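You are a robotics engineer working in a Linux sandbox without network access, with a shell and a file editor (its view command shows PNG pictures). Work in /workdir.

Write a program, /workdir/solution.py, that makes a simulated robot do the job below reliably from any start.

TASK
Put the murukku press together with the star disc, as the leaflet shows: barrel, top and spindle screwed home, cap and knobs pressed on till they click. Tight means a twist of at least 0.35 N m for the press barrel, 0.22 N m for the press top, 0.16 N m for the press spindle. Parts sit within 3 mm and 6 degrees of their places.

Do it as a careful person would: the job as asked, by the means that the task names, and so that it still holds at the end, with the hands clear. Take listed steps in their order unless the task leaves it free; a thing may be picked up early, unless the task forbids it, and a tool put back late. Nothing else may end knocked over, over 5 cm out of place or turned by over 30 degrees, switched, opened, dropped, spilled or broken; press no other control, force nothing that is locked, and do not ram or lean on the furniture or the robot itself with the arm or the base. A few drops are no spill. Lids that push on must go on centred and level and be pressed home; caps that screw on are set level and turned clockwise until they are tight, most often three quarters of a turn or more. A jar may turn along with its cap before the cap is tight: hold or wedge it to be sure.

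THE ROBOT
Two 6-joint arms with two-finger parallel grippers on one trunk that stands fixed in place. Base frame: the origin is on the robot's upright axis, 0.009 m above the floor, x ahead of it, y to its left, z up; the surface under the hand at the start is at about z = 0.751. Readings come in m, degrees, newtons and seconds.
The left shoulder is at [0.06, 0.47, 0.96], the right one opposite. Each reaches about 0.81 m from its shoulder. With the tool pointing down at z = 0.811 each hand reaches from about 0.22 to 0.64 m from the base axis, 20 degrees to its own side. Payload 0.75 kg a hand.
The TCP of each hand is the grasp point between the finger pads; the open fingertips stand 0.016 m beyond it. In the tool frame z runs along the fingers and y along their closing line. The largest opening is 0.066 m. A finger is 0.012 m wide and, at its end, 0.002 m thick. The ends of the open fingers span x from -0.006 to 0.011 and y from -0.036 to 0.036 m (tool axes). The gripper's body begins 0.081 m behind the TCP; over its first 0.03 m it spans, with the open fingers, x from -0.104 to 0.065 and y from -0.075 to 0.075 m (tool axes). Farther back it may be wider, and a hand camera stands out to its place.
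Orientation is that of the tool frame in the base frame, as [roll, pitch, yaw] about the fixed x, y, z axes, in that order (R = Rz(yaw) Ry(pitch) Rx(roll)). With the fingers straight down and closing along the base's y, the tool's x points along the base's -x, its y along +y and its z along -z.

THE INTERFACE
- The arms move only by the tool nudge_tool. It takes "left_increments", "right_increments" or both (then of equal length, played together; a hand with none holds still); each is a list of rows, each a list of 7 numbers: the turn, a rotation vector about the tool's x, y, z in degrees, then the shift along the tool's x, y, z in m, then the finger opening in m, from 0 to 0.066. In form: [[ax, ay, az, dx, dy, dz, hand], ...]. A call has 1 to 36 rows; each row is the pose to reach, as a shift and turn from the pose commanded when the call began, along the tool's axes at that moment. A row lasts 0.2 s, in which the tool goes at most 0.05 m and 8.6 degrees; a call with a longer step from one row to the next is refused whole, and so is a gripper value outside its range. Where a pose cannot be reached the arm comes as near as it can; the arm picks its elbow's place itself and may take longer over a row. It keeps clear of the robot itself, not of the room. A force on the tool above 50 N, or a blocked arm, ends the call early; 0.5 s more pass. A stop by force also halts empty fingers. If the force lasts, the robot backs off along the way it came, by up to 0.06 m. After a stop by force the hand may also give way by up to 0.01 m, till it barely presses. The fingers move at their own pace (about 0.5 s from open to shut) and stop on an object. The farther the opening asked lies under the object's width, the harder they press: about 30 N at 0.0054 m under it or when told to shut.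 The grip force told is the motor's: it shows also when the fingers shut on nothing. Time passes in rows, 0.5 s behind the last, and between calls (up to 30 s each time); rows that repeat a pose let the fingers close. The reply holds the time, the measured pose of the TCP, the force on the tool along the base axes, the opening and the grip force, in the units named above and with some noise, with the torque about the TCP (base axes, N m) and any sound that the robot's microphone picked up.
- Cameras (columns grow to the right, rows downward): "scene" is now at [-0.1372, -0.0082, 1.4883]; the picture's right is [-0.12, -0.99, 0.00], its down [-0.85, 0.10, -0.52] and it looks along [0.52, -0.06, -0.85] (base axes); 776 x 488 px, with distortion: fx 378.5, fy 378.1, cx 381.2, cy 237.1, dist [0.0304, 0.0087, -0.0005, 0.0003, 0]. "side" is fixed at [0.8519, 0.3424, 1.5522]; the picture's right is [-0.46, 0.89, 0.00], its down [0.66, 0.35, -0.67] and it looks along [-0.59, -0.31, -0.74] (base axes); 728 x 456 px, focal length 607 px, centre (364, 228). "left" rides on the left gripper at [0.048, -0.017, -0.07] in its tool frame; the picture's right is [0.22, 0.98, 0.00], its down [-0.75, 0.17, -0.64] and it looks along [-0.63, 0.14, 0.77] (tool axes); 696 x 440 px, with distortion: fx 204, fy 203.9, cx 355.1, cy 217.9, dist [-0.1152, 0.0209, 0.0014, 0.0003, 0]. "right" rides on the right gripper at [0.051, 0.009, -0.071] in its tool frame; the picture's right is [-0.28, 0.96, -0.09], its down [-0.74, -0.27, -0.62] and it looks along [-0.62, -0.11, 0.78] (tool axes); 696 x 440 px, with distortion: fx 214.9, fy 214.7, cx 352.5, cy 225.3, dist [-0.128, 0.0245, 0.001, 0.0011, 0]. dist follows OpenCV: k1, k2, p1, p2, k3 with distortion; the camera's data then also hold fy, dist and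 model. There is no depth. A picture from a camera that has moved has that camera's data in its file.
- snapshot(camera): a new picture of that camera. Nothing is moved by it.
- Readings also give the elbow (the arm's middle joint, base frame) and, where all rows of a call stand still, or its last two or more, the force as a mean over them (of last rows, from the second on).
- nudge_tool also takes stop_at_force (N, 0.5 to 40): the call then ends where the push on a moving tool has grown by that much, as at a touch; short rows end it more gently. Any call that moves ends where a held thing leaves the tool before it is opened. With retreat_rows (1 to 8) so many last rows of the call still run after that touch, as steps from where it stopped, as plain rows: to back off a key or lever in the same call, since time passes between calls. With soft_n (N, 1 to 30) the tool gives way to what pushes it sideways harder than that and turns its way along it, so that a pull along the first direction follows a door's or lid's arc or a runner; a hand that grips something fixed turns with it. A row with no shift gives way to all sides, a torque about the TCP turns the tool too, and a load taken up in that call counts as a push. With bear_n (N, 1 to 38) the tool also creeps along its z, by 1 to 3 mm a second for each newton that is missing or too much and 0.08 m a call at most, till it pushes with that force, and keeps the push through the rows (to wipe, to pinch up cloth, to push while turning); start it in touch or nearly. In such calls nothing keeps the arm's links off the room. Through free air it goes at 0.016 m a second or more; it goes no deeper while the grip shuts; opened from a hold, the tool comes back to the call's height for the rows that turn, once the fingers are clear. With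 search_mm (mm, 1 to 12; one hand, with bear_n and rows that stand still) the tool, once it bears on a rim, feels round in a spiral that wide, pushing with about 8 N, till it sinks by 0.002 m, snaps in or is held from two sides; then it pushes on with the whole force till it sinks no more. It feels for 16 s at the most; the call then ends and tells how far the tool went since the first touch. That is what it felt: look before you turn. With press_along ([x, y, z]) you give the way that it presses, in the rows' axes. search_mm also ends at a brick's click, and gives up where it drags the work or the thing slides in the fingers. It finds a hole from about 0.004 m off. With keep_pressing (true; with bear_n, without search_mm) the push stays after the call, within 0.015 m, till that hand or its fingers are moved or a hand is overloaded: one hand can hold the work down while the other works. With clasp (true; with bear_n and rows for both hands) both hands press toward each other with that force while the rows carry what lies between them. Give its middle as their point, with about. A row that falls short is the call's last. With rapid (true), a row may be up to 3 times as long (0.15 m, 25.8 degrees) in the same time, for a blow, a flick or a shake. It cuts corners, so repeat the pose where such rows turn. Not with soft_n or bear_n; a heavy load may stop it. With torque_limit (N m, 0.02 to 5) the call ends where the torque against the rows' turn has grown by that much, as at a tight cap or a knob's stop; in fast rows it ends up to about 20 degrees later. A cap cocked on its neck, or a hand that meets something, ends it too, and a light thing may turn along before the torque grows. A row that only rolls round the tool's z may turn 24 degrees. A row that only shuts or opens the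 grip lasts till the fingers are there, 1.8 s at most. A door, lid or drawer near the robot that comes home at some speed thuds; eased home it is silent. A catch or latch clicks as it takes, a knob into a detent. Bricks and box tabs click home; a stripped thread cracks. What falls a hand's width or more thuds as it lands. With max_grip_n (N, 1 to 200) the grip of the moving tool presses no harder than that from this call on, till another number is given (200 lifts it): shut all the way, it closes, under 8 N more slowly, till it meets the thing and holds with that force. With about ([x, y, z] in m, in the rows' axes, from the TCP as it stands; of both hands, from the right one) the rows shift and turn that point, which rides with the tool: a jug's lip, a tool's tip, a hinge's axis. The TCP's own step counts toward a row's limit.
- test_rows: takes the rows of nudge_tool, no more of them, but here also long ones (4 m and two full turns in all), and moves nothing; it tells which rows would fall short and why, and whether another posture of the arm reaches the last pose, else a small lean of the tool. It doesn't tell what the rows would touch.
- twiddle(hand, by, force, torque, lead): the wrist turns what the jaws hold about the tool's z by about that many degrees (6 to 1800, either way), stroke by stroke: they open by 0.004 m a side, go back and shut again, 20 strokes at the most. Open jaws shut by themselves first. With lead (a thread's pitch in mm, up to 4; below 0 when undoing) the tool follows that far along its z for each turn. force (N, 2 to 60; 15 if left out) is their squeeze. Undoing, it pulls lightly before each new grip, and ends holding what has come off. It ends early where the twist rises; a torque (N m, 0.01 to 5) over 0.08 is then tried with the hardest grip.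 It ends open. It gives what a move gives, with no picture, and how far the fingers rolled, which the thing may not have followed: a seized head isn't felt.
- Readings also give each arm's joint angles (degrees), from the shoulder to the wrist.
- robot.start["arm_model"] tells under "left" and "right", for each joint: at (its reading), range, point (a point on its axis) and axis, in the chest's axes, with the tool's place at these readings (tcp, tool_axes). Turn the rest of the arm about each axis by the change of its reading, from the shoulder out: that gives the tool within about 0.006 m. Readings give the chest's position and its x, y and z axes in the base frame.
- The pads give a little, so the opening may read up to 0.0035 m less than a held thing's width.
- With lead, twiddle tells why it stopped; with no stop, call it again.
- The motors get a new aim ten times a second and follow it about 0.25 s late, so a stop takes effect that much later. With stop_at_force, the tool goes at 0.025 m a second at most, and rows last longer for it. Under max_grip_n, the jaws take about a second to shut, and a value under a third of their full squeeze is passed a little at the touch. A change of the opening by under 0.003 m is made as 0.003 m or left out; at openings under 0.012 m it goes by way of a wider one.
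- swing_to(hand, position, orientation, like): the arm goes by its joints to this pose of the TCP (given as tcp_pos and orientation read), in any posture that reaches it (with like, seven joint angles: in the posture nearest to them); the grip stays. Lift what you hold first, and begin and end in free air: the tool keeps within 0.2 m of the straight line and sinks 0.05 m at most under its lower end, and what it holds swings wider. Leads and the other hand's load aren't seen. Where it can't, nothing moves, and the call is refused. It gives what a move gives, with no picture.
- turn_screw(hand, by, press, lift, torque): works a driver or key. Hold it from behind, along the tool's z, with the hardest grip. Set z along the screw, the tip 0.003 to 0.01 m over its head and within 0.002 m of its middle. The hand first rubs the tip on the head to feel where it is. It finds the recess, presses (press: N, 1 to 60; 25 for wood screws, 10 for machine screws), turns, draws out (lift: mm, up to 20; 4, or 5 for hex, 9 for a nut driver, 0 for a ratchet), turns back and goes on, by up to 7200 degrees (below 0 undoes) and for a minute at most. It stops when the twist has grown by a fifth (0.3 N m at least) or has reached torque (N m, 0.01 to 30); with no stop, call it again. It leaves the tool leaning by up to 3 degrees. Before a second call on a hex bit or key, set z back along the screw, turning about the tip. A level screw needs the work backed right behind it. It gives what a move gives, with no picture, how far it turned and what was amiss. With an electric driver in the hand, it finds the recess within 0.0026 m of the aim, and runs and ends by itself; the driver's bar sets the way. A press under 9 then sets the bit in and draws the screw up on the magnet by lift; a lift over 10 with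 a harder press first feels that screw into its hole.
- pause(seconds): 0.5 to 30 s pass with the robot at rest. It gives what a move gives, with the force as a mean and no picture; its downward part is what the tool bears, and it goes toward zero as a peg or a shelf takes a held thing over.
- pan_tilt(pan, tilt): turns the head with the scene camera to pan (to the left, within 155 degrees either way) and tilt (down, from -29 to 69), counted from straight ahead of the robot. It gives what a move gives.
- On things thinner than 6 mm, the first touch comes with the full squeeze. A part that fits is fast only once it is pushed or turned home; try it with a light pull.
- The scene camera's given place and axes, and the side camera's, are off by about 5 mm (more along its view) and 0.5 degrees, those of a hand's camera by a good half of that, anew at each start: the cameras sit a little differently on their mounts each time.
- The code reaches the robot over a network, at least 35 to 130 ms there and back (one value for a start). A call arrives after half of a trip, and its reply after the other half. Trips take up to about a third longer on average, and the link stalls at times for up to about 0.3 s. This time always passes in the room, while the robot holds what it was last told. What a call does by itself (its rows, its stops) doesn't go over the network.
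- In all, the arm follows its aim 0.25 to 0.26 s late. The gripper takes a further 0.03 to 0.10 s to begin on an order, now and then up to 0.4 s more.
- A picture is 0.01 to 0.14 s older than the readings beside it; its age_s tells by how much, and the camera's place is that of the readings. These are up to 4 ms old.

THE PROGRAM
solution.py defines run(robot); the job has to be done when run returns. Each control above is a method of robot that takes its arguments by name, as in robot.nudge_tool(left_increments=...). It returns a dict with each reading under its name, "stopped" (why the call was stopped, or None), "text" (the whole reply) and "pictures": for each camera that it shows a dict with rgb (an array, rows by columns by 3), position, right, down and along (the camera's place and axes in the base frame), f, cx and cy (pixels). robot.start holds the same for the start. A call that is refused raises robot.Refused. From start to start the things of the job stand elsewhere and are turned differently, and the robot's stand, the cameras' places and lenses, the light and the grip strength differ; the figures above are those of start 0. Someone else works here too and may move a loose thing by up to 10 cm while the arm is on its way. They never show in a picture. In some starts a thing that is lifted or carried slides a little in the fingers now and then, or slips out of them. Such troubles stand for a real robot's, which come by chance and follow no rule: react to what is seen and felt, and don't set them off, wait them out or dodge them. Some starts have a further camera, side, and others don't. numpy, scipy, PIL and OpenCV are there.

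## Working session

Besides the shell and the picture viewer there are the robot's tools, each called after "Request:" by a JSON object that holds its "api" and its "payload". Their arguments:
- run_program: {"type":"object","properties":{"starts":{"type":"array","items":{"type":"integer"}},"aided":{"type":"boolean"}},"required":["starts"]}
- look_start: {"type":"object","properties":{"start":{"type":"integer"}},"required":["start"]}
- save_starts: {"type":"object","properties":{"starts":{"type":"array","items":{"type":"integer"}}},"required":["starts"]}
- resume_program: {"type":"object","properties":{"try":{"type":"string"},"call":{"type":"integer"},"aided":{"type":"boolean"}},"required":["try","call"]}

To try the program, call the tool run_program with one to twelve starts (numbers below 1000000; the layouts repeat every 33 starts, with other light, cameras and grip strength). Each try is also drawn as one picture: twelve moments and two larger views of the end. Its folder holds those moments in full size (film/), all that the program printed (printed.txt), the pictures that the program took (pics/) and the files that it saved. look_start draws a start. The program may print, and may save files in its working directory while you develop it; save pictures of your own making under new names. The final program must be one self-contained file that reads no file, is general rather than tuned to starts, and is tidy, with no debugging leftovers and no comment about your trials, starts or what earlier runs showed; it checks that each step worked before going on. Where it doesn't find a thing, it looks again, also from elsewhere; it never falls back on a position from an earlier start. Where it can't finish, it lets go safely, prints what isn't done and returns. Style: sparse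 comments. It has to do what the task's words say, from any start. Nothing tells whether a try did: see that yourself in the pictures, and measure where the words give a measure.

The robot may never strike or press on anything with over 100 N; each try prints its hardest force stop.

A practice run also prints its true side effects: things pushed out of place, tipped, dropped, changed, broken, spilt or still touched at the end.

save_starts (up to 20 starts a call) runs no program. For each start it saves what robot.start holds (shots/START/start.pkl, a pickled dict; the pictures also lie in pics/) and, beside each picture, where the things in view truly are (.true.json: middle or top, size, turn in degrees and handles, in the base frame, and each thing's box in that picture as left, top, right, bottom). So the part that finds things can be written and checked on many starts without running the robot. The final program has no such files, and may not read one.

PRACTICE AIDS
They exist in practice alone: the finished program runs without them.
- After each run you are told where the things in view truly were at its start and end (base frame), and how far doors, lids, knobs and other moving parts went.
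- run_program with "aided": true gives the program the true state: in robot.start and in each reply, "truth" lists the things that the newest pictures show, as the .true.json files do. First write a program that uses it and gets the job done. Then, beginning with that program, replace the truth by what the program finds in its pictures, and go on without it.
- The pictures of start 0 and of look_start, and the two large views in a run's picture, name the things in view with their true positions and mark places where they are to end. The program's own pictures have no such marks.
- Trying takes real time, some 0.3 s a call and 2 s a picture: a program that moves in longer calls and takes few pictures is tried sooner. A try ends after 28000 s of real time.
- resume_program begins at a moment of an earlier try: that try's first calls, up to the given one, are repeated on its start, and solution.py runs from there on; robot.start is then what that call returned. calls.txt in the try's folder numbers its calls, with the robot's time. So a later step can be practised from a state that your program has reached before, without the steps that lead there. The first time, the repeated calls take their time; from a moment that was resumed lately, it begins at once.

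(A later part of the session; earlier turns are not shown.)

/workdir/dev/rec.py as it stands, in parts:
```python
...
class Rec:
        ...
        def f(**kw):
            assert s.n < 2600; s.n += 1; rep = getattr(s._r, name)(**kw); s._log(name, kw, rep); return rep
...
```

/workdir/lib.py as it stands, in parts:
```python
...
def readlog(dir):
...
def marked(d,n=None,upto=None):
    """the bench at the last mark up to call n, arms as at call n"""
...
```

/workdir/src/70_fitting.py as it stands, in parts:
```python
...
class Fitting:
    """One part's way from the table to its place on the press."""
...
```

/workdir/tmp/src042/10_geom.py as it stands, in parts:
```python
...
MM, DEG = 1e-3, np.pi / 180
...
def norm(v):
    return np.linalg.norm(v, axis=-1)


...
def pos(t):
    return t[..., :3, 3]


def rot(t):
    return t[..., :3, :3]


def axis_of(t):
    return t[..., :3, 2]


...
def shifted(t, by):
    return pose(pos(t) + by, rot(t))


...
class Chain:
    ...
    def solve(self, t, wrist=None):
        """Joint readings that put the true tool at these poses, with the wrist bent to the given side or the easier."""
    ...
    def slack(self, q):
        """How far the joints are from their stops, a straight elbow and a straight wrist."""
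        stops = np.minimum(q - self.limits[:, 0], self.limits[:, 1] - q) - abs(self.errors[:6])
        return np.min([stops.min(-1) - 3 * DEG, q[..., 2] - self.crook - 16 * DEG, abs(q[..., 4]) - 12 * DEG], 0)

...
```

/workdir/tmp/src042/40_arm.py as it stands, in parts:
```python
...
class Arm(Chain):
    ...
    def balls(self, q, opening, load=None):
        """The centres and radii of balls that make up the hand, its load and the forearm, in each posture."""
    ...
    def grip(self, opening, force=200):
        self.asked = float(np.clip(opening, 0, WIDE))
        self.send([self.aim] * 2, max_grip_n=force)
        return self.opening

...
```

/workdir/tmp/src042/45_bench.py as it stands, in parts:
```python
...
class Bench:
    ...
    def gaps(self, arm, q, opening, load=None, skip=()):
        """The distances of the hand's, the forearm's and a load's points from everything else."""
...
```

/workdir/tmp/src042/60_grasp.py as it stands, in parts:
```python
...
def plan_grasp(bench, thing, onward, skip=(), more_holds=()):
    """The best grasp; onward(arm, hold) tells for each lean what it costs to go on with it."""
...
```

```bash
cd /workdir && cat src/10_geom.py mk.sh show dev/main.py dev/rec.py tmp/ed.py
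```

```text
"""Puts the murukku press together with two soft arms, by eye and by touch."""
from collections import namedtuple
from contextlib import suppress
from copy import copy
from functools import cache, cached_property
from itertools import product

import cv2
import numpy as np
from scipy import ndimage, sparse
from scipy.sparse.csgraph import connected_components
from scipy.spatial import ConvexHull, cKDTree
from scipy.spatial.transform import Rotation

MM, DEG = 1e-3, np.pi / 180
X, Y, Z = np.eye(3)
DOWN = np.diag([-1.0, 1.0, -1.0])
WIDE = 0.066
ROUGH_TABLE = 0.758


class Trouble(Exception):
    """A step did not work; it may be tried again."""


# ---------------------------------------------------------------- geometry

def norm(v):
    return np.linalg.norm(v, axis=-1)


def unit(v):
    return v / np.maximum(norm(v), 1e-12)[..., None]


def wrap(angle, period=2 * np.pi):
    return (angle + period / 2) % period - period / 2


def heading_of(v):
    return np.arctan2(v[..., 1], v[..., 0])


def turn(vector):
    return Rotation.from_rotvec(vector).as_matrix()


def turn_of(matrix):
    return Rotation.from_matrix(matrix).as_rotvec()


def uprighting(axis):
    """The least rotation that makes this axis point up."""
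    across = np.cross(axis, Z)
    return turn(unit(across) * np.arctan2(norm(across), axis[2]))


def about(axis, angle):
    """Rotation matrices about coordinate axis 0, 1 or 2."""
    angle = np.asarray(angle, float)
    i, j = (axis + 1) % 3, (axis + 2) % 3
    m = np.zeros(angle.shape + (3, 3))
    m[..., axis, axis] = 1
    m[..., i, i] = m[..., j, j] = np.cos(angle)
    m[..., j, i] = np.sin(angle)
    m[..., i, j] = -m[..., j, i]
    return m


def skew(v):
    return np.cross(np.eye(3), v[..., None, :])


def pose(p=(0, 0, 0), r=np.eye(3)):
    p = np.asarray(p, float)
    t = np.zeros(np.broadcast_shapes(p.shape[:-1], r.shape[:-2]) + (4, 4))
    t[..., :3, :3], t[..., :3, 3], t[..., 3, 3] = r, p, 1
    return t


def pos(t):
    return t[..., :3, 3]


def rot(t):
    return t[..., :3, :3]


def axis_of(t):
    return t[..., :3, 2]


def inverse(t):
    return np.linalg.inv(t)


def apply(t, points):
    """Points (n, 3) under one pose or a stack of poses."""
    return points @ np.swapaxes(rot(t), -1, -2) + (pos(t)[..., None, :] if np.ndim(points) > 1 else pos(t))


def shifted(t, by):
    return pose(pos(t) + by, rot(t))


def turned(t, r, centre):
    return pose(centre, r) @ pose(-centre) @ t


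def nudged(t, step):
    return pose(pos(t) + step[:3], turn(step[3:]) @ rot(t))


def step_between(a, b):
    return np.r_[pos(b) - pos(a), turn_of(rot(b) @ rot(a).T)]


def grid(*axes):
    return np.stack(np.meshgrid(*axes, indexing='ij'), -1).reshape(-1, len(axes))


class Chain:
    """An arm's kinematics, as it is read and as it truly is."""
    # joint zeros, base shift, camera shift, camera tilt
    SPREAD = np.r_[np.array([0.6, 0.4, 0.6, 3, 3, 3]) * DEG, [6 * MM] * 3, [0.25 * MM] * 3, [0.3 * DEG] * 2]

    def __init__(self, start, name):
        model = start['arm_model'][name]
        points = np.array(model['point'])
        upper = points[3] - points[1]
        self.name = name
        self.side = 1 if name == 'left' else -1
        self.signs = np.array([-self.side, 1, 1, -self.side, 1, -self.side])
        self.shoulder = points[1] + start['chest position']
        self.upper, self.fore = norm(upper), norm(points[5] - points[3])
        self.hand = norm(model['tcp'] - points[5])
        ahead = about(2, -self.side * model['at'][0] * DEG) @ X
        self.crook = np.arctan2(upper @ ahead, upper[2]) - model['at'][1] * DEG
        self.limits = np.delete(model['range'], 2, 0) * DEG
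        self.errors, self.askew = np.zeros(len(self.SPREAD)), np.zeros(3)

    def links(self, q):
        """Elbow, wrist and tool pose of the faultless arm."""
        base = about(2, q[..., 0])
        fore = base @ about(1, q[..., 1] + q[..., 2])
        r = fore @ about(2, q[..., 3]) @ about(1, q[..., 4]) @ about(2, q[..., 5])
        elbow = self.shoulder + self.upper * (base @ about(1, q[..., 1] + self.crook))[..., 2]
        wrist = elbow + self.fore * fore[..., 2]
        return elbow, wrist, pose(wrist + self.hand * r[..., 2], r)

    def nominal(self, q):
        return self.links(q)[2]

    def flange(self, q, errors):
        return shifted(self.nominal(q + errors[:6]), errors[6:9])

    def tool(self, q):
        return self.flange(q, self.errors)

    def camera(self, q, read, errors):
        mount = inverse(self.nominal(q)) @ read
        return self.flange(q, errors) @ nudged(pose(self.askew), np.r_[errors[9:], 0]) @ mount

    def jacobian(self, q):
        t = self.tool(q + np.vstack([np.zeros(6), 1e-5 * np.eye(6)]))
        return np.array([step_between(t[0], b) for b in t[1:]]).T / 1e-5

    def solve(self, t, wrist=None):
        """Joint readings that put the true tool at these poses, with the wrist bent to the given side or the easier."""
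        w = pos(t) - self.hand * axis_of(t) - self.errors[6:9] - self.shoulder
        a, b = self.upper, self.fore
        bend = np.arccos(np.clip((norm(w) ** 2 - a * a - b * b) / (2 * a * b), -1, 1))
        heading = np.arctan2(w[..., 1], w[..., 0])
        lift = np.arctan2(norm(w[..., :2]), w[..., 2]) - np.arctan2(b * np.sin(bend), a + b * np.cos(bend))
        m = np.swapaxes(about(2, heading) @ about(1, lift + bend), -1, -2) @ rot(t)
        down, up = (np.stack([heading, lift - self.crook, bend + self.crook,
                              np.arctan2(s * m[..., 1, 2], s * m[..., 0, 2]), s * np.arccos(np.clip(m[..., 2, 2], -1, 1)),
                              np.arctan2(s * m[..., 2, 1], -s * m[..., 2, 0])], -1) - self.errors[:6] for s in (1, -1))
        if wrist is None:
            wrist = norm(up[..., 3::2] * [1.3, 1]) - norm(down[..., 3::2] * [1.3, 1])
        return np.where(np.asarray(wrist)[..., None] >= 0, down, up)

    def slack(self, q):
        """How far the joints are from their stops, a straight elbow and a straight wrist."""
        stops = np.minimum(q - self.limits[:, 0], self.limits[:, 1] - q) - abs(self.errors[:6])
        return np.min([stops.min(-1) - 3 * DEG, q[..., 2] - self.crook - 16 * DEG, abs(q[..., 4]) - 12 * DEG], 0)

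    def joints(self, reply):
        """The joint readings, made finer with the tool's reading."""
        q = np.delete(reply[self.name + '_joint angles'], 2) * self.signs * DEG
        read = pose(reply[self.name + '_tcp_pos'],
                    Rotation.from_euler('xyz', reply[self.name + '_orientation'], degrees=True).as_matrix())
        t = self.nominal(q + np.vstack([np.zeros(6), 1e-5 * np.eye(6)]))
        weight = np.r_[[15.0] * 3, [1.0] * 3]
        j = np.array([step_between(t[0], b) * weight for b in t[1:]]).T / 1e-5
        return q + np.linalg.solve(j.T @ j + np.eye(6), j.T @ (step_between(t[0], read) * weight))
#!/bin/sh
cd /workdir && cat src/[0-9]*.py dev/rec.py "$@" > solution.py && python -m py_compile solution.py
#!/bin/sh
# show RUN[_startN] [pattern to drop]
d=/workdir/runs/$1; [ -d $d ] || d="$d*"
for f in $d/out.txt; do echo "## $f"; grep -v "${2:-likeliest 0\|   press\|   at \|   grip\|watch\|fits}" $f | sed 's/  */ /g'; done

_B = []
_N = {'stand': 'press stand', 'disc': 'star disc', 'piston': 'press piston', 'handle': 'cross handle', 'barrel': 'press barrel', 'top': 'press top', 'spindle': 'press spindle', 'cap': 'spindle cap', 'knob': 'wooden knob'}
def note(*a):
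    b = _B[0]; T = b.bot.robot.truth; x = []
    if T and a[0].strip() in ('load', 'INSPECT', 'TIGHT', 'TROUBLE', 'stroke'):
        st = [t for t in T if t['name'] == 'press stand']; k = STEPS[min(len(b.press) - 1, 8)]; ps = [t for t in T if t['name'] == _N[k]]
        if st and ps:
            p = max(ps, key=lambda t: t['centre'][2]); x = ['T', np.int32(np.round((np.array(p['centre']) - st[0]['centre']) / MM)), 'y%d t%d' % (p['yaw'], p['tilt']), 'S', np.int32(np.round(np.array(st[0]['centre'][:2]) / MM)), 'y%d' % st[0]['yaw']]
    say(*[np.round(v, 1) if isinstance(v, np.ndarray) else v for v in a], *x)
def _key(r): return 'mark_%d_%d_%d.pkl' % (r['clock'], r['left_tcp_pos'][2] * 1e3, r['right_tcp_pos'][2] * 1e3)
def mark(b, name):
    r = b.bot.call('pause', seconds=.5); tt = lambda l: [(t.kind, t.at, t.scale) for t in l]
    _pk.dump((r['clock'], r['left_tcp_pos'] + r['right_tcp_pos'], b.level, b.scale, b.card, b.front, tt(b.press), tt(b.loose), [(x.at, x.half * 2 / MM) for x in b.boards],
              [{k: getattr(a, k) for k in ('errors', 'askew', 'aim', 'bias', 'going', 'asked', 'white', 'parked')} | {'eye': vars(a.eye) | {'chain': None}} for a in b.bot.arms],
              {k: b.bot.robot.start[k] for k in ('arm_model', 'pictures', 'chest position')}), open('mark_%d.pkl' % b.bot.robot.n, 'wb'))
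def restore(robot):
    import glob
    S = [_pk.load(open(f, 'rb')) for f in glob.glob('/workdir/runs/%s*/mark_*.pkl' % open('/workdir/tmp/from').read().strip())]; r = robot.start
    S = min(S, key=lambda s: abs(s[0] - r['clock']) + 1e3 * norm(np.subtract(s[1], r['left_tcp_pos'] + r['right_tcp_pos']))); say('resumed', S[0], r['clock'])
    r.update(S[-1]); b = Bench(Bot(robot)); b.level, b.scale, b.card, b.front = S[2:6]; b.unseen = 0
    b.press, b.loose = [[Thing(*t) for t in l] for l in S[6:8]]; b.boards = [Slab(*x) for x in S[8]]
    for a, d in zip(b.bot.arms, S[9]): vars(a.eye).update(d.pop('eye')); vars(a).update(d)
    return b
_T0 = _time.time()
cv2.setNumThreads(1)
import fcntl as _fc
_relief, _loose, _lock = relief_of, find_loose, []
def relief_of(*a):
    try:
        _lock.clear(); _lock.append(open('/workdir/src/' + ('10_geom.py', '15_hand.py', '20_view.py')[_os.getpid() % 3])); _fc.flock(_lock[0], _fc.LOCK_EX)
    except OSError as e: say('nolock', e)
    return _relief(*a)
def find_loose(*a):
    r = _loose(*a); _lock.clear(); a[1].grain = None; say('FOUND', r, a[0].bot.robot.n); return r
def run(robot):
    robot = Rec(robot)
    try:
        if robot.start['clock'] > 1: bench = restore(robot); _B.append(bench)
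        else: bench = Bench(Bot(robot)); _B.append(bench); survey(bench); mark(bench, 'survey')
        for kind in STEPS[len(bench.press) - 1:]:
            say('====', kind); Fitting(bench, kind).carry_out(); mark(bench, kind)
        say('ALL DONE')
    except Exception:
        say(*[l for l in _tb.format_exc().split('\n') if '~' not in l and '^' not in l][-5:])

import pickle as _pk, os as _os, traceback as _tb, time as _time
np.set_printoptions(precision=2, suppress=True, linewidth=220)
class Rec:
    def __init__(s, robot):
        s._r = robot; s.Refused = robot.Refused; s.start = dict(robot.start); s.n = 0; s.f = open('log.pkl', 'wb'); s.truth = {}
        s._log('start', {}, s.start)
    def _log(s, name, kw, rep):
        r = dict(rep); r['pictures'] = {c: {k: v for k, v in p.items() if k != 'rgb'} for c, p in (rep.get('pictures') or {}).items()}
        if rep.get('truth'): s.truth = rep['truth']
        _pk.dump((s.n, name, kw, r), s.f); s.f.flush()
    def __getattr__(s, name):
        def f(**kw):
            assert s.n < 2600; s.n += 1; rep = getattr(s._r, name)(**kw); s._log(name, kw, rep); return rep
        return f
_out = open('out.txt', 'w')
def _fmt(x): return "%.3g" % x if isinstance(x, (float, np.floating)) else "(" + " ".join(map(_fmt, x)) + ")" if isinstance(x, (tuple, list)) else str(x)
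def say(*a): print(*map(_fmt, a), file=_out, flush=True)
import re
def sub(f,a,b,n=1):
    f=[x for x in __import__('glob').glob('/workdir/src/%s*'%f)][0] if f[0].isdigit() else f
    s=open(f).read(); assert s.count(a)>=1,('missing',a); assert n==0 or s.count(a)==n,('count',s.count(a),a); open(f,'w').write(s.replace(a,b))
def fun(f,name,new):
    """replace a def (function or method) by new text"""
    f=[x for x in __import__('glob').glob('/workdir/src/%s*'%f)][0]
    s=open(f).read(); m=re.search(r'^( *)def %s\(.*\n(?:(?:\1 +.*)?\n)*'%name,s,re.M); assert m,name
    old=m.group(0); tail=old[len(old.rstrip('\n')):]
    open(f,'w').write(s.replace(old,new.strip('\n')+tail if new else ''))
```

```bash
cd /workdir && ./show 042_start82 'watch\|down\|   press\|settled\|likel\|twist\|stroke\|push' | tail -40; cat tmp/jq.py; ./py tmp/jq.py 042_start82 133 160 left
```

```text
## /workdir/runs/042_start82/out.txt
fits [252 168 154 47 298 103 188 208 331 252 211 349 282 219 48 124 98 113 108 150 300 158 103 363 56 44 37 285 376]
bottle cap 0.592
stars (0.46 0.7 7.13)
FOUND True 91
MARK survey 92 clock 116 real 245 cpu 34 mem 326
==== disc
 grasp 2.45 left (1.2 47.5 3.5) 40 False
 at [-0.3 -0.4 0.1] 4
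 grip -1.34
 load 110 [-1.1 1.3 30. ] 1.01 T [-1 1 70] y-2 t0 S [539 -42] y-80
 load 113 [-0.3 -0.4 11.8] 0.216 T [ 0 0 52] y-2 t1 S [539 -42] y-80
 INSPECT 121 0.734 -0.84 0 0.715 T [ 1 0 28] y-2 t0 S [539 -42] y-80
MARK disc 125 clock 158 real 315 cpu 38 mem 326
==== barrel
 grasp 0.506 left (48 50 9) 50 False
 at [-0.5 -0. -0.2] 4.2
 grip -0.554
TROUBLE 137 stopped (left hand): the force on the tool passed its limit at 50 N (the readings are from after the stop); the commanded pose is now the measured one T [ -4 131 48] y-161 t40 S [539 -42] y-80
TROUBLE 144 stopped in row 11 (left hand): the force on the tool passed its limit at 50 N (the readings are from after the stop); the commanded pose is now the measured one T [-12 25 167] y-171 t23 S [539 -42] y-80
 route -2.3
TROUBLE 151 stopped (left hand): the force on the tool passed its limit at 50 N (the readings are from after the stop); the commanded pose is now the measured one T [-36 46 63] y-166 t38 S [540 -42] y-80
TROUBLE 157 stopped in row 3 (left hand): the force on the tool passed its limit at 50 N (the readings are from after the stop); the commanded pose is now the measured one T [-56 59 46] y-162 t46 S [540 -42] y-81
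TROUBLE 164 stopped in row 5 (left hand): the force on the tool passed its limit at 50 N (the readings are from after the stop); the commanded pose is now the measured one T [-69 24 66] y-165 t47 S [540 -42] y-81
TROUBLE 171 stopped (left hand): the force on the tool passed its limit at 50 N (the readings are from after the stop); the commanded pose is now the measured one T [-87 40 45] y-161 t54 S [540 -42] y-81
TROUBLE 178 stopped (left hand): the force on the tool passed its limit at 50 N (the readings are from after the stop); the commanded pose is now the measured one T [-99 51 25] y-157 t59 S [540 -42] y-81
 say('====', kind); Fitting(bench, kind).carry_out(); mark(bench, kind) File "solution.py", line 2196, in carry_out raise Trouble(f'the {self.kind} could not be fitted') <run_path>.Trouble: the barrel could not be fitted 
from lib import *
d,a,b,h=sys.argv[1:5]; import glob
for n,name,kw,r in readlog(glob.glob('runs/%s*'%d)[0]):
    if int(a)<=n<=int(b) and h+'_tcp_pos' in r:
        k=kw.get(h+'_increments'); print(n,name[:5],len(k) if k else '',np.round(np.array(r[h+'_tcp_pos'])/MM,1),np.delete(r[h+'_joint angles'],2),'F',r[h+'_wrist_force'], np.round(np.array(k[-1][3:6])/MM,1) if k else '')
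133 nudge 2 [459.8 323.  802.4] [ 38.2  28.  119.6 -76.1  42.7 -47.3] F [-2.5, 0.7, 4.2] [-3.5 -0.2  3.4]
134 nudge 2 [460.9 322.6 802.3] [ 38.2  28.1 119.6 -76.8  42.6 -46.7] F [-0.1, -1.6, 2.7] [0. 0. 0.]
135 nudge 9 [460.4 325.7 845.7] [ 38.   21.2 119.3 -68.9  45.4 -57.7] F [-0.8, 1.0, -11.1] [ 50.5   4.4 -43. ]
136 swing  [460.  328.  904.3] [ 37.9  13.  117.5 -61.   50.  -70.2] F [-0.4, 0.0, -10.6] 
137 swing  [539.7  81.6 868.6] [ 37.   52.7  43.5   6.5  71.1 -23.7] F [-10.8, 10.3, -6.3] 
138 nudge  [540.1  84.9 870.8] [ 36.6  52.7  43.    6.8  72.2 -24.2] F [-16.1, 10.3, -6.1] 
139 nudge  [540.1  84.9 870.8] [ 36.6  52.7  43.    6.8  72.2 -24.2] F [-14.3, 10.9, -6.5] 
140 swing  [540.1  84.9 870.8] [ 36.6  52.7  43.    6.8  72.2 -24.2] F [-15.0, 10.7, -6.7] 
141 nudge 18 [539.9  88.4 955.5] [ 36.3  58.9  14.4   6.9  95.7 -21.5] F [-6.1, 3.7, -3.9] [-16.6   0.6 -79. ]
142 swing  [539.2  88.9 947.3] [ 36.3  59.9  14.    6.9  96.1 -21.5] F [-5.5, 3.8, -4.3] 
144 nudge 36 [531.7 -17.1 985.7] [ 38.   63.5   7.9  28.6  78.6 -19.2] F [12.7, -11.1, 2.3] [149.1  46.2 -48.5]
145 nudge  [531.4 -16.6 985. ] [ 38.   63.5   7.9  28.5  78.8 -19.2] F [13.8, -11.3, 2.9] 
146 nudge  [531.4 -16.6 985. ] [ 38.   63.5   7.9  28.6  78.8 -19.2] F [13.4, -11.6, 3.1] 
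147 swing  [531.4 -16.6 985. ] [ 38.   63.5   7.9  28.6  78.8 -19.3] F [12.8, -10.6, 2.7] 
148 nudge 3 [530.  -15.  895.3] [ 38.   68.3  13.8  28.6  76.1 -21.2] F [7.3, -5.3, -10.3] [ -9.5  -6.4 -12.1]
149 swing  [528.6 -16.6 873. ] [ 38.   70.4  13.8  29.5  75.2 -21.9] F [8.3, -6.2, -10.9] 
150 nudge 4 [517.6  -5.7 893.4] [ 37.6  63.5  23.1  30.1  76.  -21.4] F [36.6, -28.4, -7.7] [-13.7 -19.3 -47.1]
151 swing  [511.1   1.9 879.7] [ 37.5  63.5  25.1  29.6  77.3 -20.9] F [-11.3, 9.4, -2.9] 
152 nudge  [511.9   1.5 881.5] [ 37.5  63.5  24.9  29.6  77.3 -20.9] F [-14.5, 12.4, -2.7] 
153 nudge  [511.9   1.4 881.5] [ 37.5  63.5  24.8  29.6  77.3 -20.9] F [-15.4, 12.4, -1.6] 
154 swing  [511.9   1.4 881.5] [ 37.5  63.5  24.8  29.6  77.3 -20.9] F [-14.2, 12.0, -1.7] 
155 nudge 18 [507.5   6.8 883.8] [ 37.7  65.6  19.4  28.1  82.7 -17.7] F [3.5, -3.6, -1.5] [-27.7 -46.6 -93.8]
156 swing  [505.5   5.9 880.3] [ 37.7  65.3  20.8  28.7  82.  -18. ] F [10.4, -8.6, -4.1] 
157 nudge 3 [492.7  13.5 863.2] [ 37.6  64.4  25.5  29.3  82.8 -17.8] F [-14.3, 10.6, -5.6] [ -5.  -22.8 -42.9]
158 nudge  [492.8  13.6 863.2] [ 37.6  64.4  25.5  29.3  82.8 -17.8] F [-13.0, 10.6, -4.6] 
159 nudge  [492.8  13.6 863.2] [ 37.6  64.4  25.5  29.3  82.8 -17.8] F [-13.8, 11.2, -4.8] 
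160 swing  [492.8  13.6 863.2] [ 37.6  64.4  25.5  29.3  82.8 -17.8] F [-15.3, 10.5, -4.7] 
```

```bash
cd /workdir && grep -h "TROUBLE" runs/04[12]_start*/out.txt | cut -c1-150 | grep -i "force\|50" | head -30; grep -l "TROUBLE.*force" runs/04[12]_start*/out.txt
```

```text
TROUBLE 1038 it does not sit in its place T [  0   0 177] y43 t0 S [413 -50] y134
TROUBLE 106 dropped for practice T [-50 171 -29] y103 t0 S [ 511 -148] y-79
TROUBLE 868 it does not go in T [ -1   0 189] y-172 t8 S [ 507 -150] y-130
TROUBLE 1045 it does not go in T [  0   0 185] y-161 t4 S [ 507 -150] y-130
TROUBLE 1236 it does not go in T [ -1  -1 189] y-161 t4 S [ 507 -150] y-130
TROUBLE 1396 it does not go in T [ -2   0 190] y174 t1 S [ 507 -150] y-130
TROUBLE 1582 it does not go in T [ -1  -2 190] y-170 t2 S [ 507 -150] y-130
TROUBLE 1648 it keeps slipping in the fingers T [ -2   0 215] y-161 t5 S [ 507 -150] y-130
TROUBLE 1827 it is not seen on the press T [ 73 -53 -33] y109 t180 S [ 507 -150] y-130
TROUBLE 603 stopped (right hand): the held thing left the tool; the commanded pose is now the measured one T [  87 -250  -19] y-145 t7 S [ 448 -113] y
TROUBLE 785 there is no free way for the arm T [ 52   3 185] y-95 t0 S [ 393 -135] y50
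TROUBLE 792 there is no free way for the arm T [ 52   3 185] y-95 t0 S [ 393 -135] y50
TROUBLE 799 there is no free way for the arm T [ 52   3 185] y-95 t0 S [ 393 -135] y50
TROUBLE 806 there is no free way for the arm T [ 52   3 185] y-95 t0 S [ 393 -135] y50
TROUBLE 813 there is no free way for the arm T [ 52   3 185] y-95 t0 S [ 393 -135] y50
TROUBLE 820 there is no free way for the arm T [ 52   3 185] y-95 t0 S [ 393 -135] y50
TROUBLE 827 there is no free way for the arm T [ 52   3 185] y-95 t0 S [ 393 -135] y50
TROUBLE 496 it could not be picked up T [ 191 -118  -31] y-88 t84 S [418  88] y-150
TROUBLE 905 it could not be picked up T [ -24 -205  -22] y-149 t84 S [418  88] y-150
TROUBLE 137 stopped (left hand): the force on the tool passed its limit at 50 N (the readings are from after the stop); the commanded pose is now the 
TROUBLE 144 stopped in row 11 (left hand): the force on the tool passed its limit at 50 N (the readings are from after the stop); the commanded pose i
TROUBLE 151 stopped (left hand): the force on the tool passed its limit at 50 N (the readings are from after the stop); the commanded pose is now the 
TROUBLE 157 stopped in row 3 (left hand): the force on the tool passed its limit at 50 N (the readings are from after the stop); the commanded pose is
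TROUBLE 164 stopped in row 5 (left hand): the force on the tool passed its limit at 50 N (the readings are from after the stop); the commanded pose is
TROUBLE 171 stopped (left hand): the force on the tool passed its limit at 50 N (the readings are from after the stop); the commanded pose is now the 
TROUBLE 178 stopped (left hand): the force on the tool passed its limit at 50 N (the readings are from after the stop); the commanded pose is now the 
runs/042_start82/out.txt
```

```bash
cd /workdir && cat > tmp/b1.py <<'E'
from lib import *
import glob
rows=[];stops=[]
for d in sorted(glob.glob('runs/04[0-2]_start*')+glob.glob('runs/039_start*')):
    try: L=list(readlog(d))
    except Exception as e: continue
    lo=99,0,''
    for n,name,kw,r in L:
        if 'left_joint angles' not in r: continue
        for h in ('left','right'):
            if kw.get('hand')==h or h+'_increments' in kw:
                b=r[h+'_joint angles'][3]-11.3; f=np.linalg.norm(r[h+'_wrist_force']); rows.append((b,f))
                if b<lo[0]: lo=round(b),n,h
                if r.get('stopped') and 'force on the tool' in r['stopped']: stops.append((d[5:],n,name[:5],h,round(b),round(f),len(kw.get(h+'_increments',[])), 'grip' if 'max_grip_n' in kw else ''))
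    print(d[5:],lo,end='; ')
rows=np.array(rows);print()
for a,b in zip([0,10,16,20,25,30,35,45,60],[10,16,20,25,30,35,45,60,150]):
    m=(rows[:,0]>=a)&(rows[:,0]<b)
    if m.any(): print(a,b,m.sum(),np.percentile(rows[m,1],[50,90,99,100]).round())
for s in stops: print(s)
E
./py tmp/b1.py
```

```text
039_start10 (4, 175, 'left'); 039_start12 (4, 551, 'left'); 039_start13 (1, 960, 'right'); 039_start14 (20, 751, 'right'); 039_start15 (19, 216, 'left'); 039_start18 (25, 85, 'right'); 039_start19 (2, 271, 'right'); 039_start3 (2, 698, 'right'); 039_start37 (16, 630, 'right'); 039_start40 (4, 445, 'right'); 039_start49 (2, 651, 'right'); 039_start8 (20, 772, 'left'); 040_start10 (4, 356, 'left'); 040_start13 (18, 950, 'left'); 040_start15 (20, 799, 'right'); 040_start19 (3, 266, 'right'); 040_start37 (21, 427, 'left'); 040_start41 (18, 1376, 'left'); 040_start42 (3, 272, 'right'); 040_start43 (2, 770, 'left'); 040_start44 (20, 498, 'right'); 040_start45 (20, 321, 'left'); 040_start46 (20, 42, 'left'); 040_start47 (22, 36, 'left'); 041_start33 (3, 556, 'right'); 041_start34 (20, 70, 'right'); 041_start35 (5, 560, 'left'); 041_start36 (6, 801, 'right'); 041_start38 (4, 663, 'right'); 041_start39 (5, 588, 'left'); 041_start48 (20, 24, 'left'); 041_start50 (3, 695, 'right'); 041_start51 (17, 1115, 'right'); 041_start70 (4, 548, 'right'); 041_start76 (4, 192, 'left'); 041_start79 (20, 241, 'left'); 042_start34 (19, 476, 'left'); 042_start50 (2, 173, 'right'); 042_start51 (19, 21, 'left'); 042_start52 (3, 584, 'right'); 042_start70 (5, 478, 'right'); 042_start73 (5, 683, 'right'); 042_start74 (16, 781, 'left'); 042_start75 (2, 179, 'right'); 042_start77 (16, 1147, 'right'); 042_start78 (6, 501, 'left'); 042_start80 (20, 121, 'left'); 042_start82 (-3, 144, 'left'); 
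0 10 80 [12. 25. 29. 29.]
10 16 51 [19. 32. 43. 47.]
16 20 212 [19. 23. 38. 42.]
20 25 1428 [19. 23. 26. 31.]
25 30 2194 [18. 23. 27. 47.]
30 35 1592 [17. 22. 33. 46.]
35 45 3493 [16. 21. 34. 48.]
45 60 6481 [13. 19. 39. 48.]
60 150 16902 [ 8. 13. 22. 44.]
('039_start10', 760, 'nudge', 'left', 42, 11, 3, '')
('039_start10', 802, 'nudge', 'left', 42, 9, 3, '')
('039_start10', 844, 'nudge', 'left', 42, 4, 3, '')
('039_start10', 887, 'nudge', 'left', 42, 8, 4, '')
('039_start10', 930, 'nudge', 'left', 42, 3, 4, '')
('039_start10', 1063, 'nudge', 'left', 41, 11, 3, '')
('039_start10', 1109, 'nudge', 'left', 42, 12, 4, '')
('039_start12', 851, 'nudge', 'left', 50, 6, 3, '')
('039_start12', 894, 'nudge', 'left', 52, 9, 3, '')
('039_start37', 191, 'swing', 'left', 26, 5, 0, '')
('039_start40', 983, 'nudge', 'right', 34, 11, 3, '')
('039_start40', 1025, 'nudge', 'right', 33, 2, 3, '')
('039_start49', 875, 'swing', 'right', 37, 13, 0, '')
('040_start43', 487, 'nudge', 'left', 90, 2, 2, 'grip')
('041_start35', 955, 'nudge', 'right', 47, 3, 3, '')
('041_start39', 508, 'nudge', 'left', 31, 7, 4, '')
('041_start50', 1056, 'nudge', 'right', 60, 3, 3, '')
('042_start50', 1107, 'nudge', 'right', 57, 5, 3, '')
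('042_start50', 1136, 'nudge', 'right', 30, 13, 3, '')
('042_start75', 783, 'nudge', 'right', 57, 6, 3, '')
('042_start75', 904, 'nudge', 'right', 37, 14, 3, '')
('042_start82', 137, 'swing', 'left', 32, 16, 0, '')
('042_start82', 144, 'nudge', 'left', -3, 17, 36, '')
('042_start82', 151, 'swing', 'left', 14, 15, 0, '')
('042_start82', 157, 'nudge', 'left', 14, 19, 3, '')
('042_start82', 164, 'nudge', 'left', 14, 10, 36, '')
('042_start82', 171, 'swing', 'left', 18, 17, 0, '')
('042_start82', 178, 'swing', 'left', 23, 16, 0, '')
```

```bash
cd /workdir && ./py tmp/jq.py 042_start50 170 176 right; ./py tmp/jq.py 042_start52 582 586 right; ./py tmp/jq.py 042_start70 476 480 right;  ./py tmp/jq.py 039_start37 188 196 left; ./py tmp/jq.py 039_start49 873 880 right; ./py tmp/jq.py 040_start43 485 490 left
```

```text
170 swing  [ 301.2 -499.7 1080.2] [ -7.1 -21.8 108.1   0.1  93.9  -7.2] F [9.1, -0.5, 4.7] 
171 swing  [ 301.2 -499.8 1080.2] [ -7.1 -21.8 108.1   0.1  93.9  -7.2] F [8.3, 0.1, 3.4] 
172 nudge 2 [ 300.8 -501.  1080.3] [ -7.2 -21.8 108.1  -0.2  93.9  -7. ] F [8.7, -0.8, 2.8] [ 0.  0. -0.]
173 swing  [517.6 -63.9 944.8] [ 34.   61.7  13.6  23.9  96.6 -68.4] F [-5.0, -4.6, 0.0] 
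174 nudge 9 [517.5 -63.2 879.8] [ 34.1  56.3  36.7  24.2  80.2 -75.3] F [5.3, 4.1, 4.0] [30.8 -0.3 61.8]
175 nudge 2 [517.5 -64.6 877. ] [ 34.1  56.3  37.1  23.8  80.  -75. ] F [6.0, 3.0, 3.4] [ 1.2 -0.3  0.3]
176 nudge 2 [517.5 -64.6 877. ] [ 34.1  56.4  37.1  23.8  80.  -75.2] F [-17.1, -11.6, -2.2] [-3.1 -1.3 -3.8]
582 swing  [ 300.7 -499.7 1079.7] [ -7.1 -21.9 108.3   0.1  93.6  -7.2] F [7.5, -0.4, 2.9] 
583 nudge 2 [ 299.8 -500.9 1080. ] [ -7.2 -22.1 108.4  -0.2  93.8  -6.8] F [6.3, 0.6, 2.8] [0. 0. 0.]
584 swing  [ 457.1  -51.  1020.7] [ 38.   54.   14.1  26.6 105.5 -68.2] F [-3.5, -3.5, -0.2] 
585 nudge 7 [458.9 -49.4 980.6] [ 37.9  48.2  33.3  25.8  93.9 -74.9] F [18.2, 14.1, 3.0] [ 9.7 -2.7 15. ]
586 nudge 2 [458.9 -49.4 980.6] [ 37.9  48.2  33.3  25.8  93.9 -75. ] F [12.6, 10.8, 1.8] [-0.  0. -0.]
476 swing  [ 300.8 -499.6 1080.3] [ -7.  -22.  108.3  -0.1  93.6  -7.1] F [6.9, 0.4, 3.1] 
477 nudge 2 [ 300.4 -499.4 1080. ] [ -7.1 -22.  108.3   0.1  93.7  -7.2] F [6.7, 0.2, 2.6] [0. 0. 0.]
478 swing  [ 499.4 -159.9 1036.7] [ 31.   49.5  16.3  12.6 114.9 -84.2] F [-7.6, -5.0, -1.3] 
479 nudge 7 [ 503.8 -154.4  997.4] [ 31.1  44.8  33.4  12.1 102.8 -86. ] F [19.3, 10.6, 4.1] [ 2.2 -4.9 18.9]
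480 nudge 2 [ 504.1 -154.2  997.7] [ 31.1  44.7  33.3  12.1 102.7 -86. ] F [4.1, 3.4, -1.3] [ 0. -0.  0.]
190 swing  [ 486.4 -127.6  918.1] [54.4 57.5 36.4  0.4 37.6  4.7] F [0.9, -1.5, 3.8] 
191 swing  [ 469.9 -106.9  905.4] [54.4 56.  37.4  0.8 47.5  4.1] F [-2.3, 4.3, -0.8] 
192 nudge 2 [ 472.  -109.5  912.7] [54.4 56.  36.5  0.7 47.1  4.2] F [-7.2, 10.5, -0.2] [ 0.  0. -0.]
193 nudge 8 [ 474.3 -112.6  954.7] [54.4 56.8 27.6  0.6 54.   4.2] F [-11.7, 15.2, -2.3] [-23.1  -2.9 -23.4]
194 swing  [ 471.4 -109.9  951.4] [54.4 56.8 27.5  0.9 55.5  3.8] F [12.1, -16.3, 0.1] 
195 nudge  [ 471.3 -109.9  951.2] [54.4 56.8 27.5  0.9 55.6  3.8] F [12.9, -17.9, -0.4] 
196 nudge  [ 471.3 -109.9  951.2] [54.4 56.8 27.5  0.9 55.6  3.8] F [12.5, -16.7, 0.3] 
873 nudge 2 [ 664.9 -272.1  791.3] [ 28.6  63.2  45.4 -41.3  61.9 -87.6] F [-0.7, -0.4, 2.8] [ 0.  0. -0.]
874 nudge 9 [ 662.7 -273.3  831.1] [ 28.6  59.   45.7 -39.7  65.3 -90.9] F [-2.0, -1.2, -8.1] [ 51.4 -10.7 -58.4]
875 swing  [ 611.4 -152.9  886. ] [  38.2   51.4   47.9  -30.9   63.9 -119.6] F [-9.2, -8.3, -4.6] 
876 nudge  [ 614.7 -157.4  887.4] [  37.9   51.4   47.8  -31.6   63.9 -118.9] F [-11.2, -8.6, -2.9] 
877 nudge  [ 614.7 -157.4  887.4] [  37.9   51.4   47.8  -31.6   63.9 -118.9] F [-11.6, -9.5, -3.1] 
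878 swing  [ 614.7 -157.4  887.4] [  37.9   51.4   47.8  -31.6   63.9 -118.9] F [-11.0, -10.1, -2.8] 
879 nudge 3 [ 617.5 -160.   887.9] [  37.7   51.4   47.9  -32.1   63.6 -118.3] F [5.5, 4.6, -1.4] [4.2 3.7 1.4]
880 swing  [ 617.2 -160.4  887.8] [  37.7   51.4   47.9  -32.1   63.7 -118.3] F [-4.0, -3.1, -3.4] 
485 nudge 2 [459.8 213.3 793.3] [ 40.   31.8 101.4 -29.8  37.3  75.1] F [-1.6, -1.0, 13.0] [0.2 0.4 1.4]
486 nudge 2 [459.9 213.4 793.1] [ 39.8  31.7 101.4 -29.3  37.2  74.5] F [-6.1, -0.6, 17.1] [-0.   1.3  1.7]
487 nudge 2 [462.6 214.1 795.7] [ 39.4  31.4 101.4 -29.1  36.8  73.8] F [0.6, 0.2, 1.5] [-0. -0. -0.]
488 nudge 8 [459.9 216.4 831.9] [ 39.6  27.2 100.1 -25.7  43.4  69.5] F [2.8, -0.6, -4.7] [-19.2  -2.9 -47.7]
489 swing  [391.3 215.7 842. ] [ 46.3  18.6 112.5 -28.4  42.   78.6] F [6.8, -7.0, -3.4] 
490 swing  [505.   50.3 946.1] [43.9 41.3 51.2 -2.  67.3  1.1] F [-12.5, 12.1, -3.1] 
```

```bash
cd /workdir && grep -n "def marked" -A16 lib.py; ls runs/042_start74/mark*; grep -v "watch\|down\|   press\|settled\|likel\|twist\|stroke\|push" runs/042_start74/out.txt | tail -24 | head -8 | cut -c1-200; cat src/15_hand.py
```

```text
52:def marked(d,n=None,upto=None):
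53-    """the bench at the last mark up to call n, arms as at call n"""
54-    L=readlog('runs/'+d); st=dict(L[0][3]); n=n or L[-1][0]
55-    for c,p in st['pictures'].items(): p['rgb']=cv2.imread(p['file'])[...,::-1]
56-    m=max(k for k in (int(f.split('_')[-1][:-4]) for f in _g.glob('runs/%s/mark_*.pkl'%d)) if k<=n); S=pickle.load(open('runs/%s/mark_%d.pkl'%(d,m),'rb'))
57-    b=Bench(Bot(FR(st))); b.level,b.scale,b.card,b.front=S[2:6]; b.unseen=0; b.L=L
58-    b.press,b.loose=[[Thing(*t) for t in l] for l in S[6:8]]; b.boards=[Slab(*x) for x in S[8]]
59-    b.bot.reply=dict([l[3] for l in L if l[0]<=n and 'left_joint angles' in l[3]][-1])
60-    for a,e in zip(b.bot.arms,S[9]):
61-        vars(a.eye).update(e.pop('eye')); vars(a).update(e); a.q=a.joints(b.bot.reply)
62-        def sw(g,a=a): a.q=g
63-        a.swing=sw; a.grip=lambda o,a=a:b.bot.reply.__setitem__(a.name+'_opening',o)
64-    return b
65-def views_at(b,lo,hi):
66-    V=[]; ch={a.name:a for a in b.bot.arms}
67-    for n,name,kw,r in b.L:
68-        if 'left_joint angles' in r: last=r
runs/042_start74/mark_135.pkl
runs/042_start74/mark_264.pkl
runs/042_start74/mark_345.pkl
runs/042_start74/mark_477.pkl
runs/042_start74/mark_635.pkl
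runs/042_start74/mark_677.pkl
runs/042_start74/mark_721.pkl
runs/042_start74/mark_784.pkl
runs/042_start74/mark_92.pkl
MARK knob 784 clock 1206 real 1894 cpu 127 mem 333
==== knob
  grasp 1.72 right (20.5 22.8 5) 90 False
   route -13.8
TROUBLE 785 there is no free way for the arm T [ 52   3 185] y-95 t0 S [ 393 -135] y50
  grasp 1.72 right (20.5 22.8 5) 90 False
   route -13.8
TROUBLE 792 there is no free way for the arm T [ 52   3 185] y-95 t0 S [ 393 -135] y50


def lattice(x, y, z, radius):
    """Balls (x, y, z, radius) that fill a box given by its spans in mm."""
    centres = grid(*[np.linspace(a + 0.7 * radius, b - 0.7 * radius, max(round((b - a) / radius / 1.2), 1))
                     for a, b in (x, y, z)])
    return np.c_[centres, np.full(len(centres), radius)] * MM


# A shut finger's corners at its tip, knuckle and root, in the tool frame.
FINGER = np.array([[(-2.3, 0, 16), (8, 0, 16), (8, 2, 16), (-2.3, 2, 16)],
                   [(-27, 7, -54), (26, 7, -47), (24, 28.5, -47), (-25, 23, -54)],
                   [(-20, 7, -84), (20, 7, -84), (20, 28, -84), (-20, 28, -84)]]) * MM
# The outline of its end, as the hand's camera sees it.
FINGERTIP = np.array([(11.5, 12.8, -4), (8.8, 0, 16), (-1.6, 0, 16), (-10.8, 2.7, -8)]) * MM
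GRIPPER = np.vstack([lattice((-33, 33), (-76, 76), (-118, -81), 16), lattice((-113, -30), (-23, 23), (-140, -93), 17),
                     lattice((-32, 32), (-32, 32), (-230, -118), 30), lattice((36, 64), (-30, 30), (-84, -58), 17)])


def hand_balls(opening):
    rims = np.concatenate([FINGER, (FINGER + np.roll(FINGER, 1, 1)) / 2], 1)
    finger = np.vstack([rims[0] + share * (rims[1] - rims[0]) for share in np.linspace(0, 1, 9) ** 1.5])
    finger = np.pad(finger + opening / 2 * Y, ((0, 0), (0, 1)))
    return np.vstack([finger, finger * [1, -1, 1, 1], GRIPPER])
```

```bash
cd /workdir && cat > tmp/b2.py <<'E'
from lib import *
b=marked('042_start74',784); f=Fitting(b,'knob')
t=[t for t in b.loose if t.kind=='knob'][0]; g=plan_grasp(b,t,f.onward); arm=g.arm
print(g.cost,axis_of(g.tool),rot(g.tool)[:,0],pos(g.tool))
arm.grip(g.opening+.01)
q=arm.solve(shifted(g.tool,.045*Z),arm.solve(g.tool)[4]); print(q/DEG, arm.q/DEG)
for r in (0,.045,.1,.175,.26):
    q2=arm.solve(shifted(g.tool,r*Z),q[4]); G=b.gaps(arm,q2[None],arm.opening)[0]; P,R=arm.balls(q2[None],arm.opening); k=G.argmin(); print(r,(q2/DEG).round(),G[k]/MM,P[0,k],R[k],arm.slack(q2)/DEG)
E
./py tmp/b2.py
```

```text
1.7197504252272382 [ 0.  0. -1.] [-0.65 -0.76 -0.  ] [ 0.28 -0.13  0.78]
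[ 59.43  23.2  107.28  -1.83  46.46  11.56] [ -7.17 -21.89 108.42   0.01  93.63  -7.29]
0 [ 59.  29. 108.  -2.  40.  12.] 5.137244733436241 [ 0.29 -0.15  0.76] 0.0 27.565786249306235
0.045 [ 59.  23. 107.  -2.  46.  12.] 11.179661274779546 [ 0.33 -0.14  0.93] 0.016 34.461035273572094
0.1 [ 59.  17. 104.  -2.  55.  12.] -6.540259166816504 [ 0.33 -0.14  0.97] 0.016 43.474413484698495
0.175 [59. 11. 97. -2. 68. 12.] 19.759612697137264 [ 0.32 -0.14  0.98] 0.0 51.03378106811828
0.26 [59.  9. 84. -2. 84. 12.] 58.806702238005606 [ 0.3  -0.14  1.02] 0.0 35.55391298631028
```

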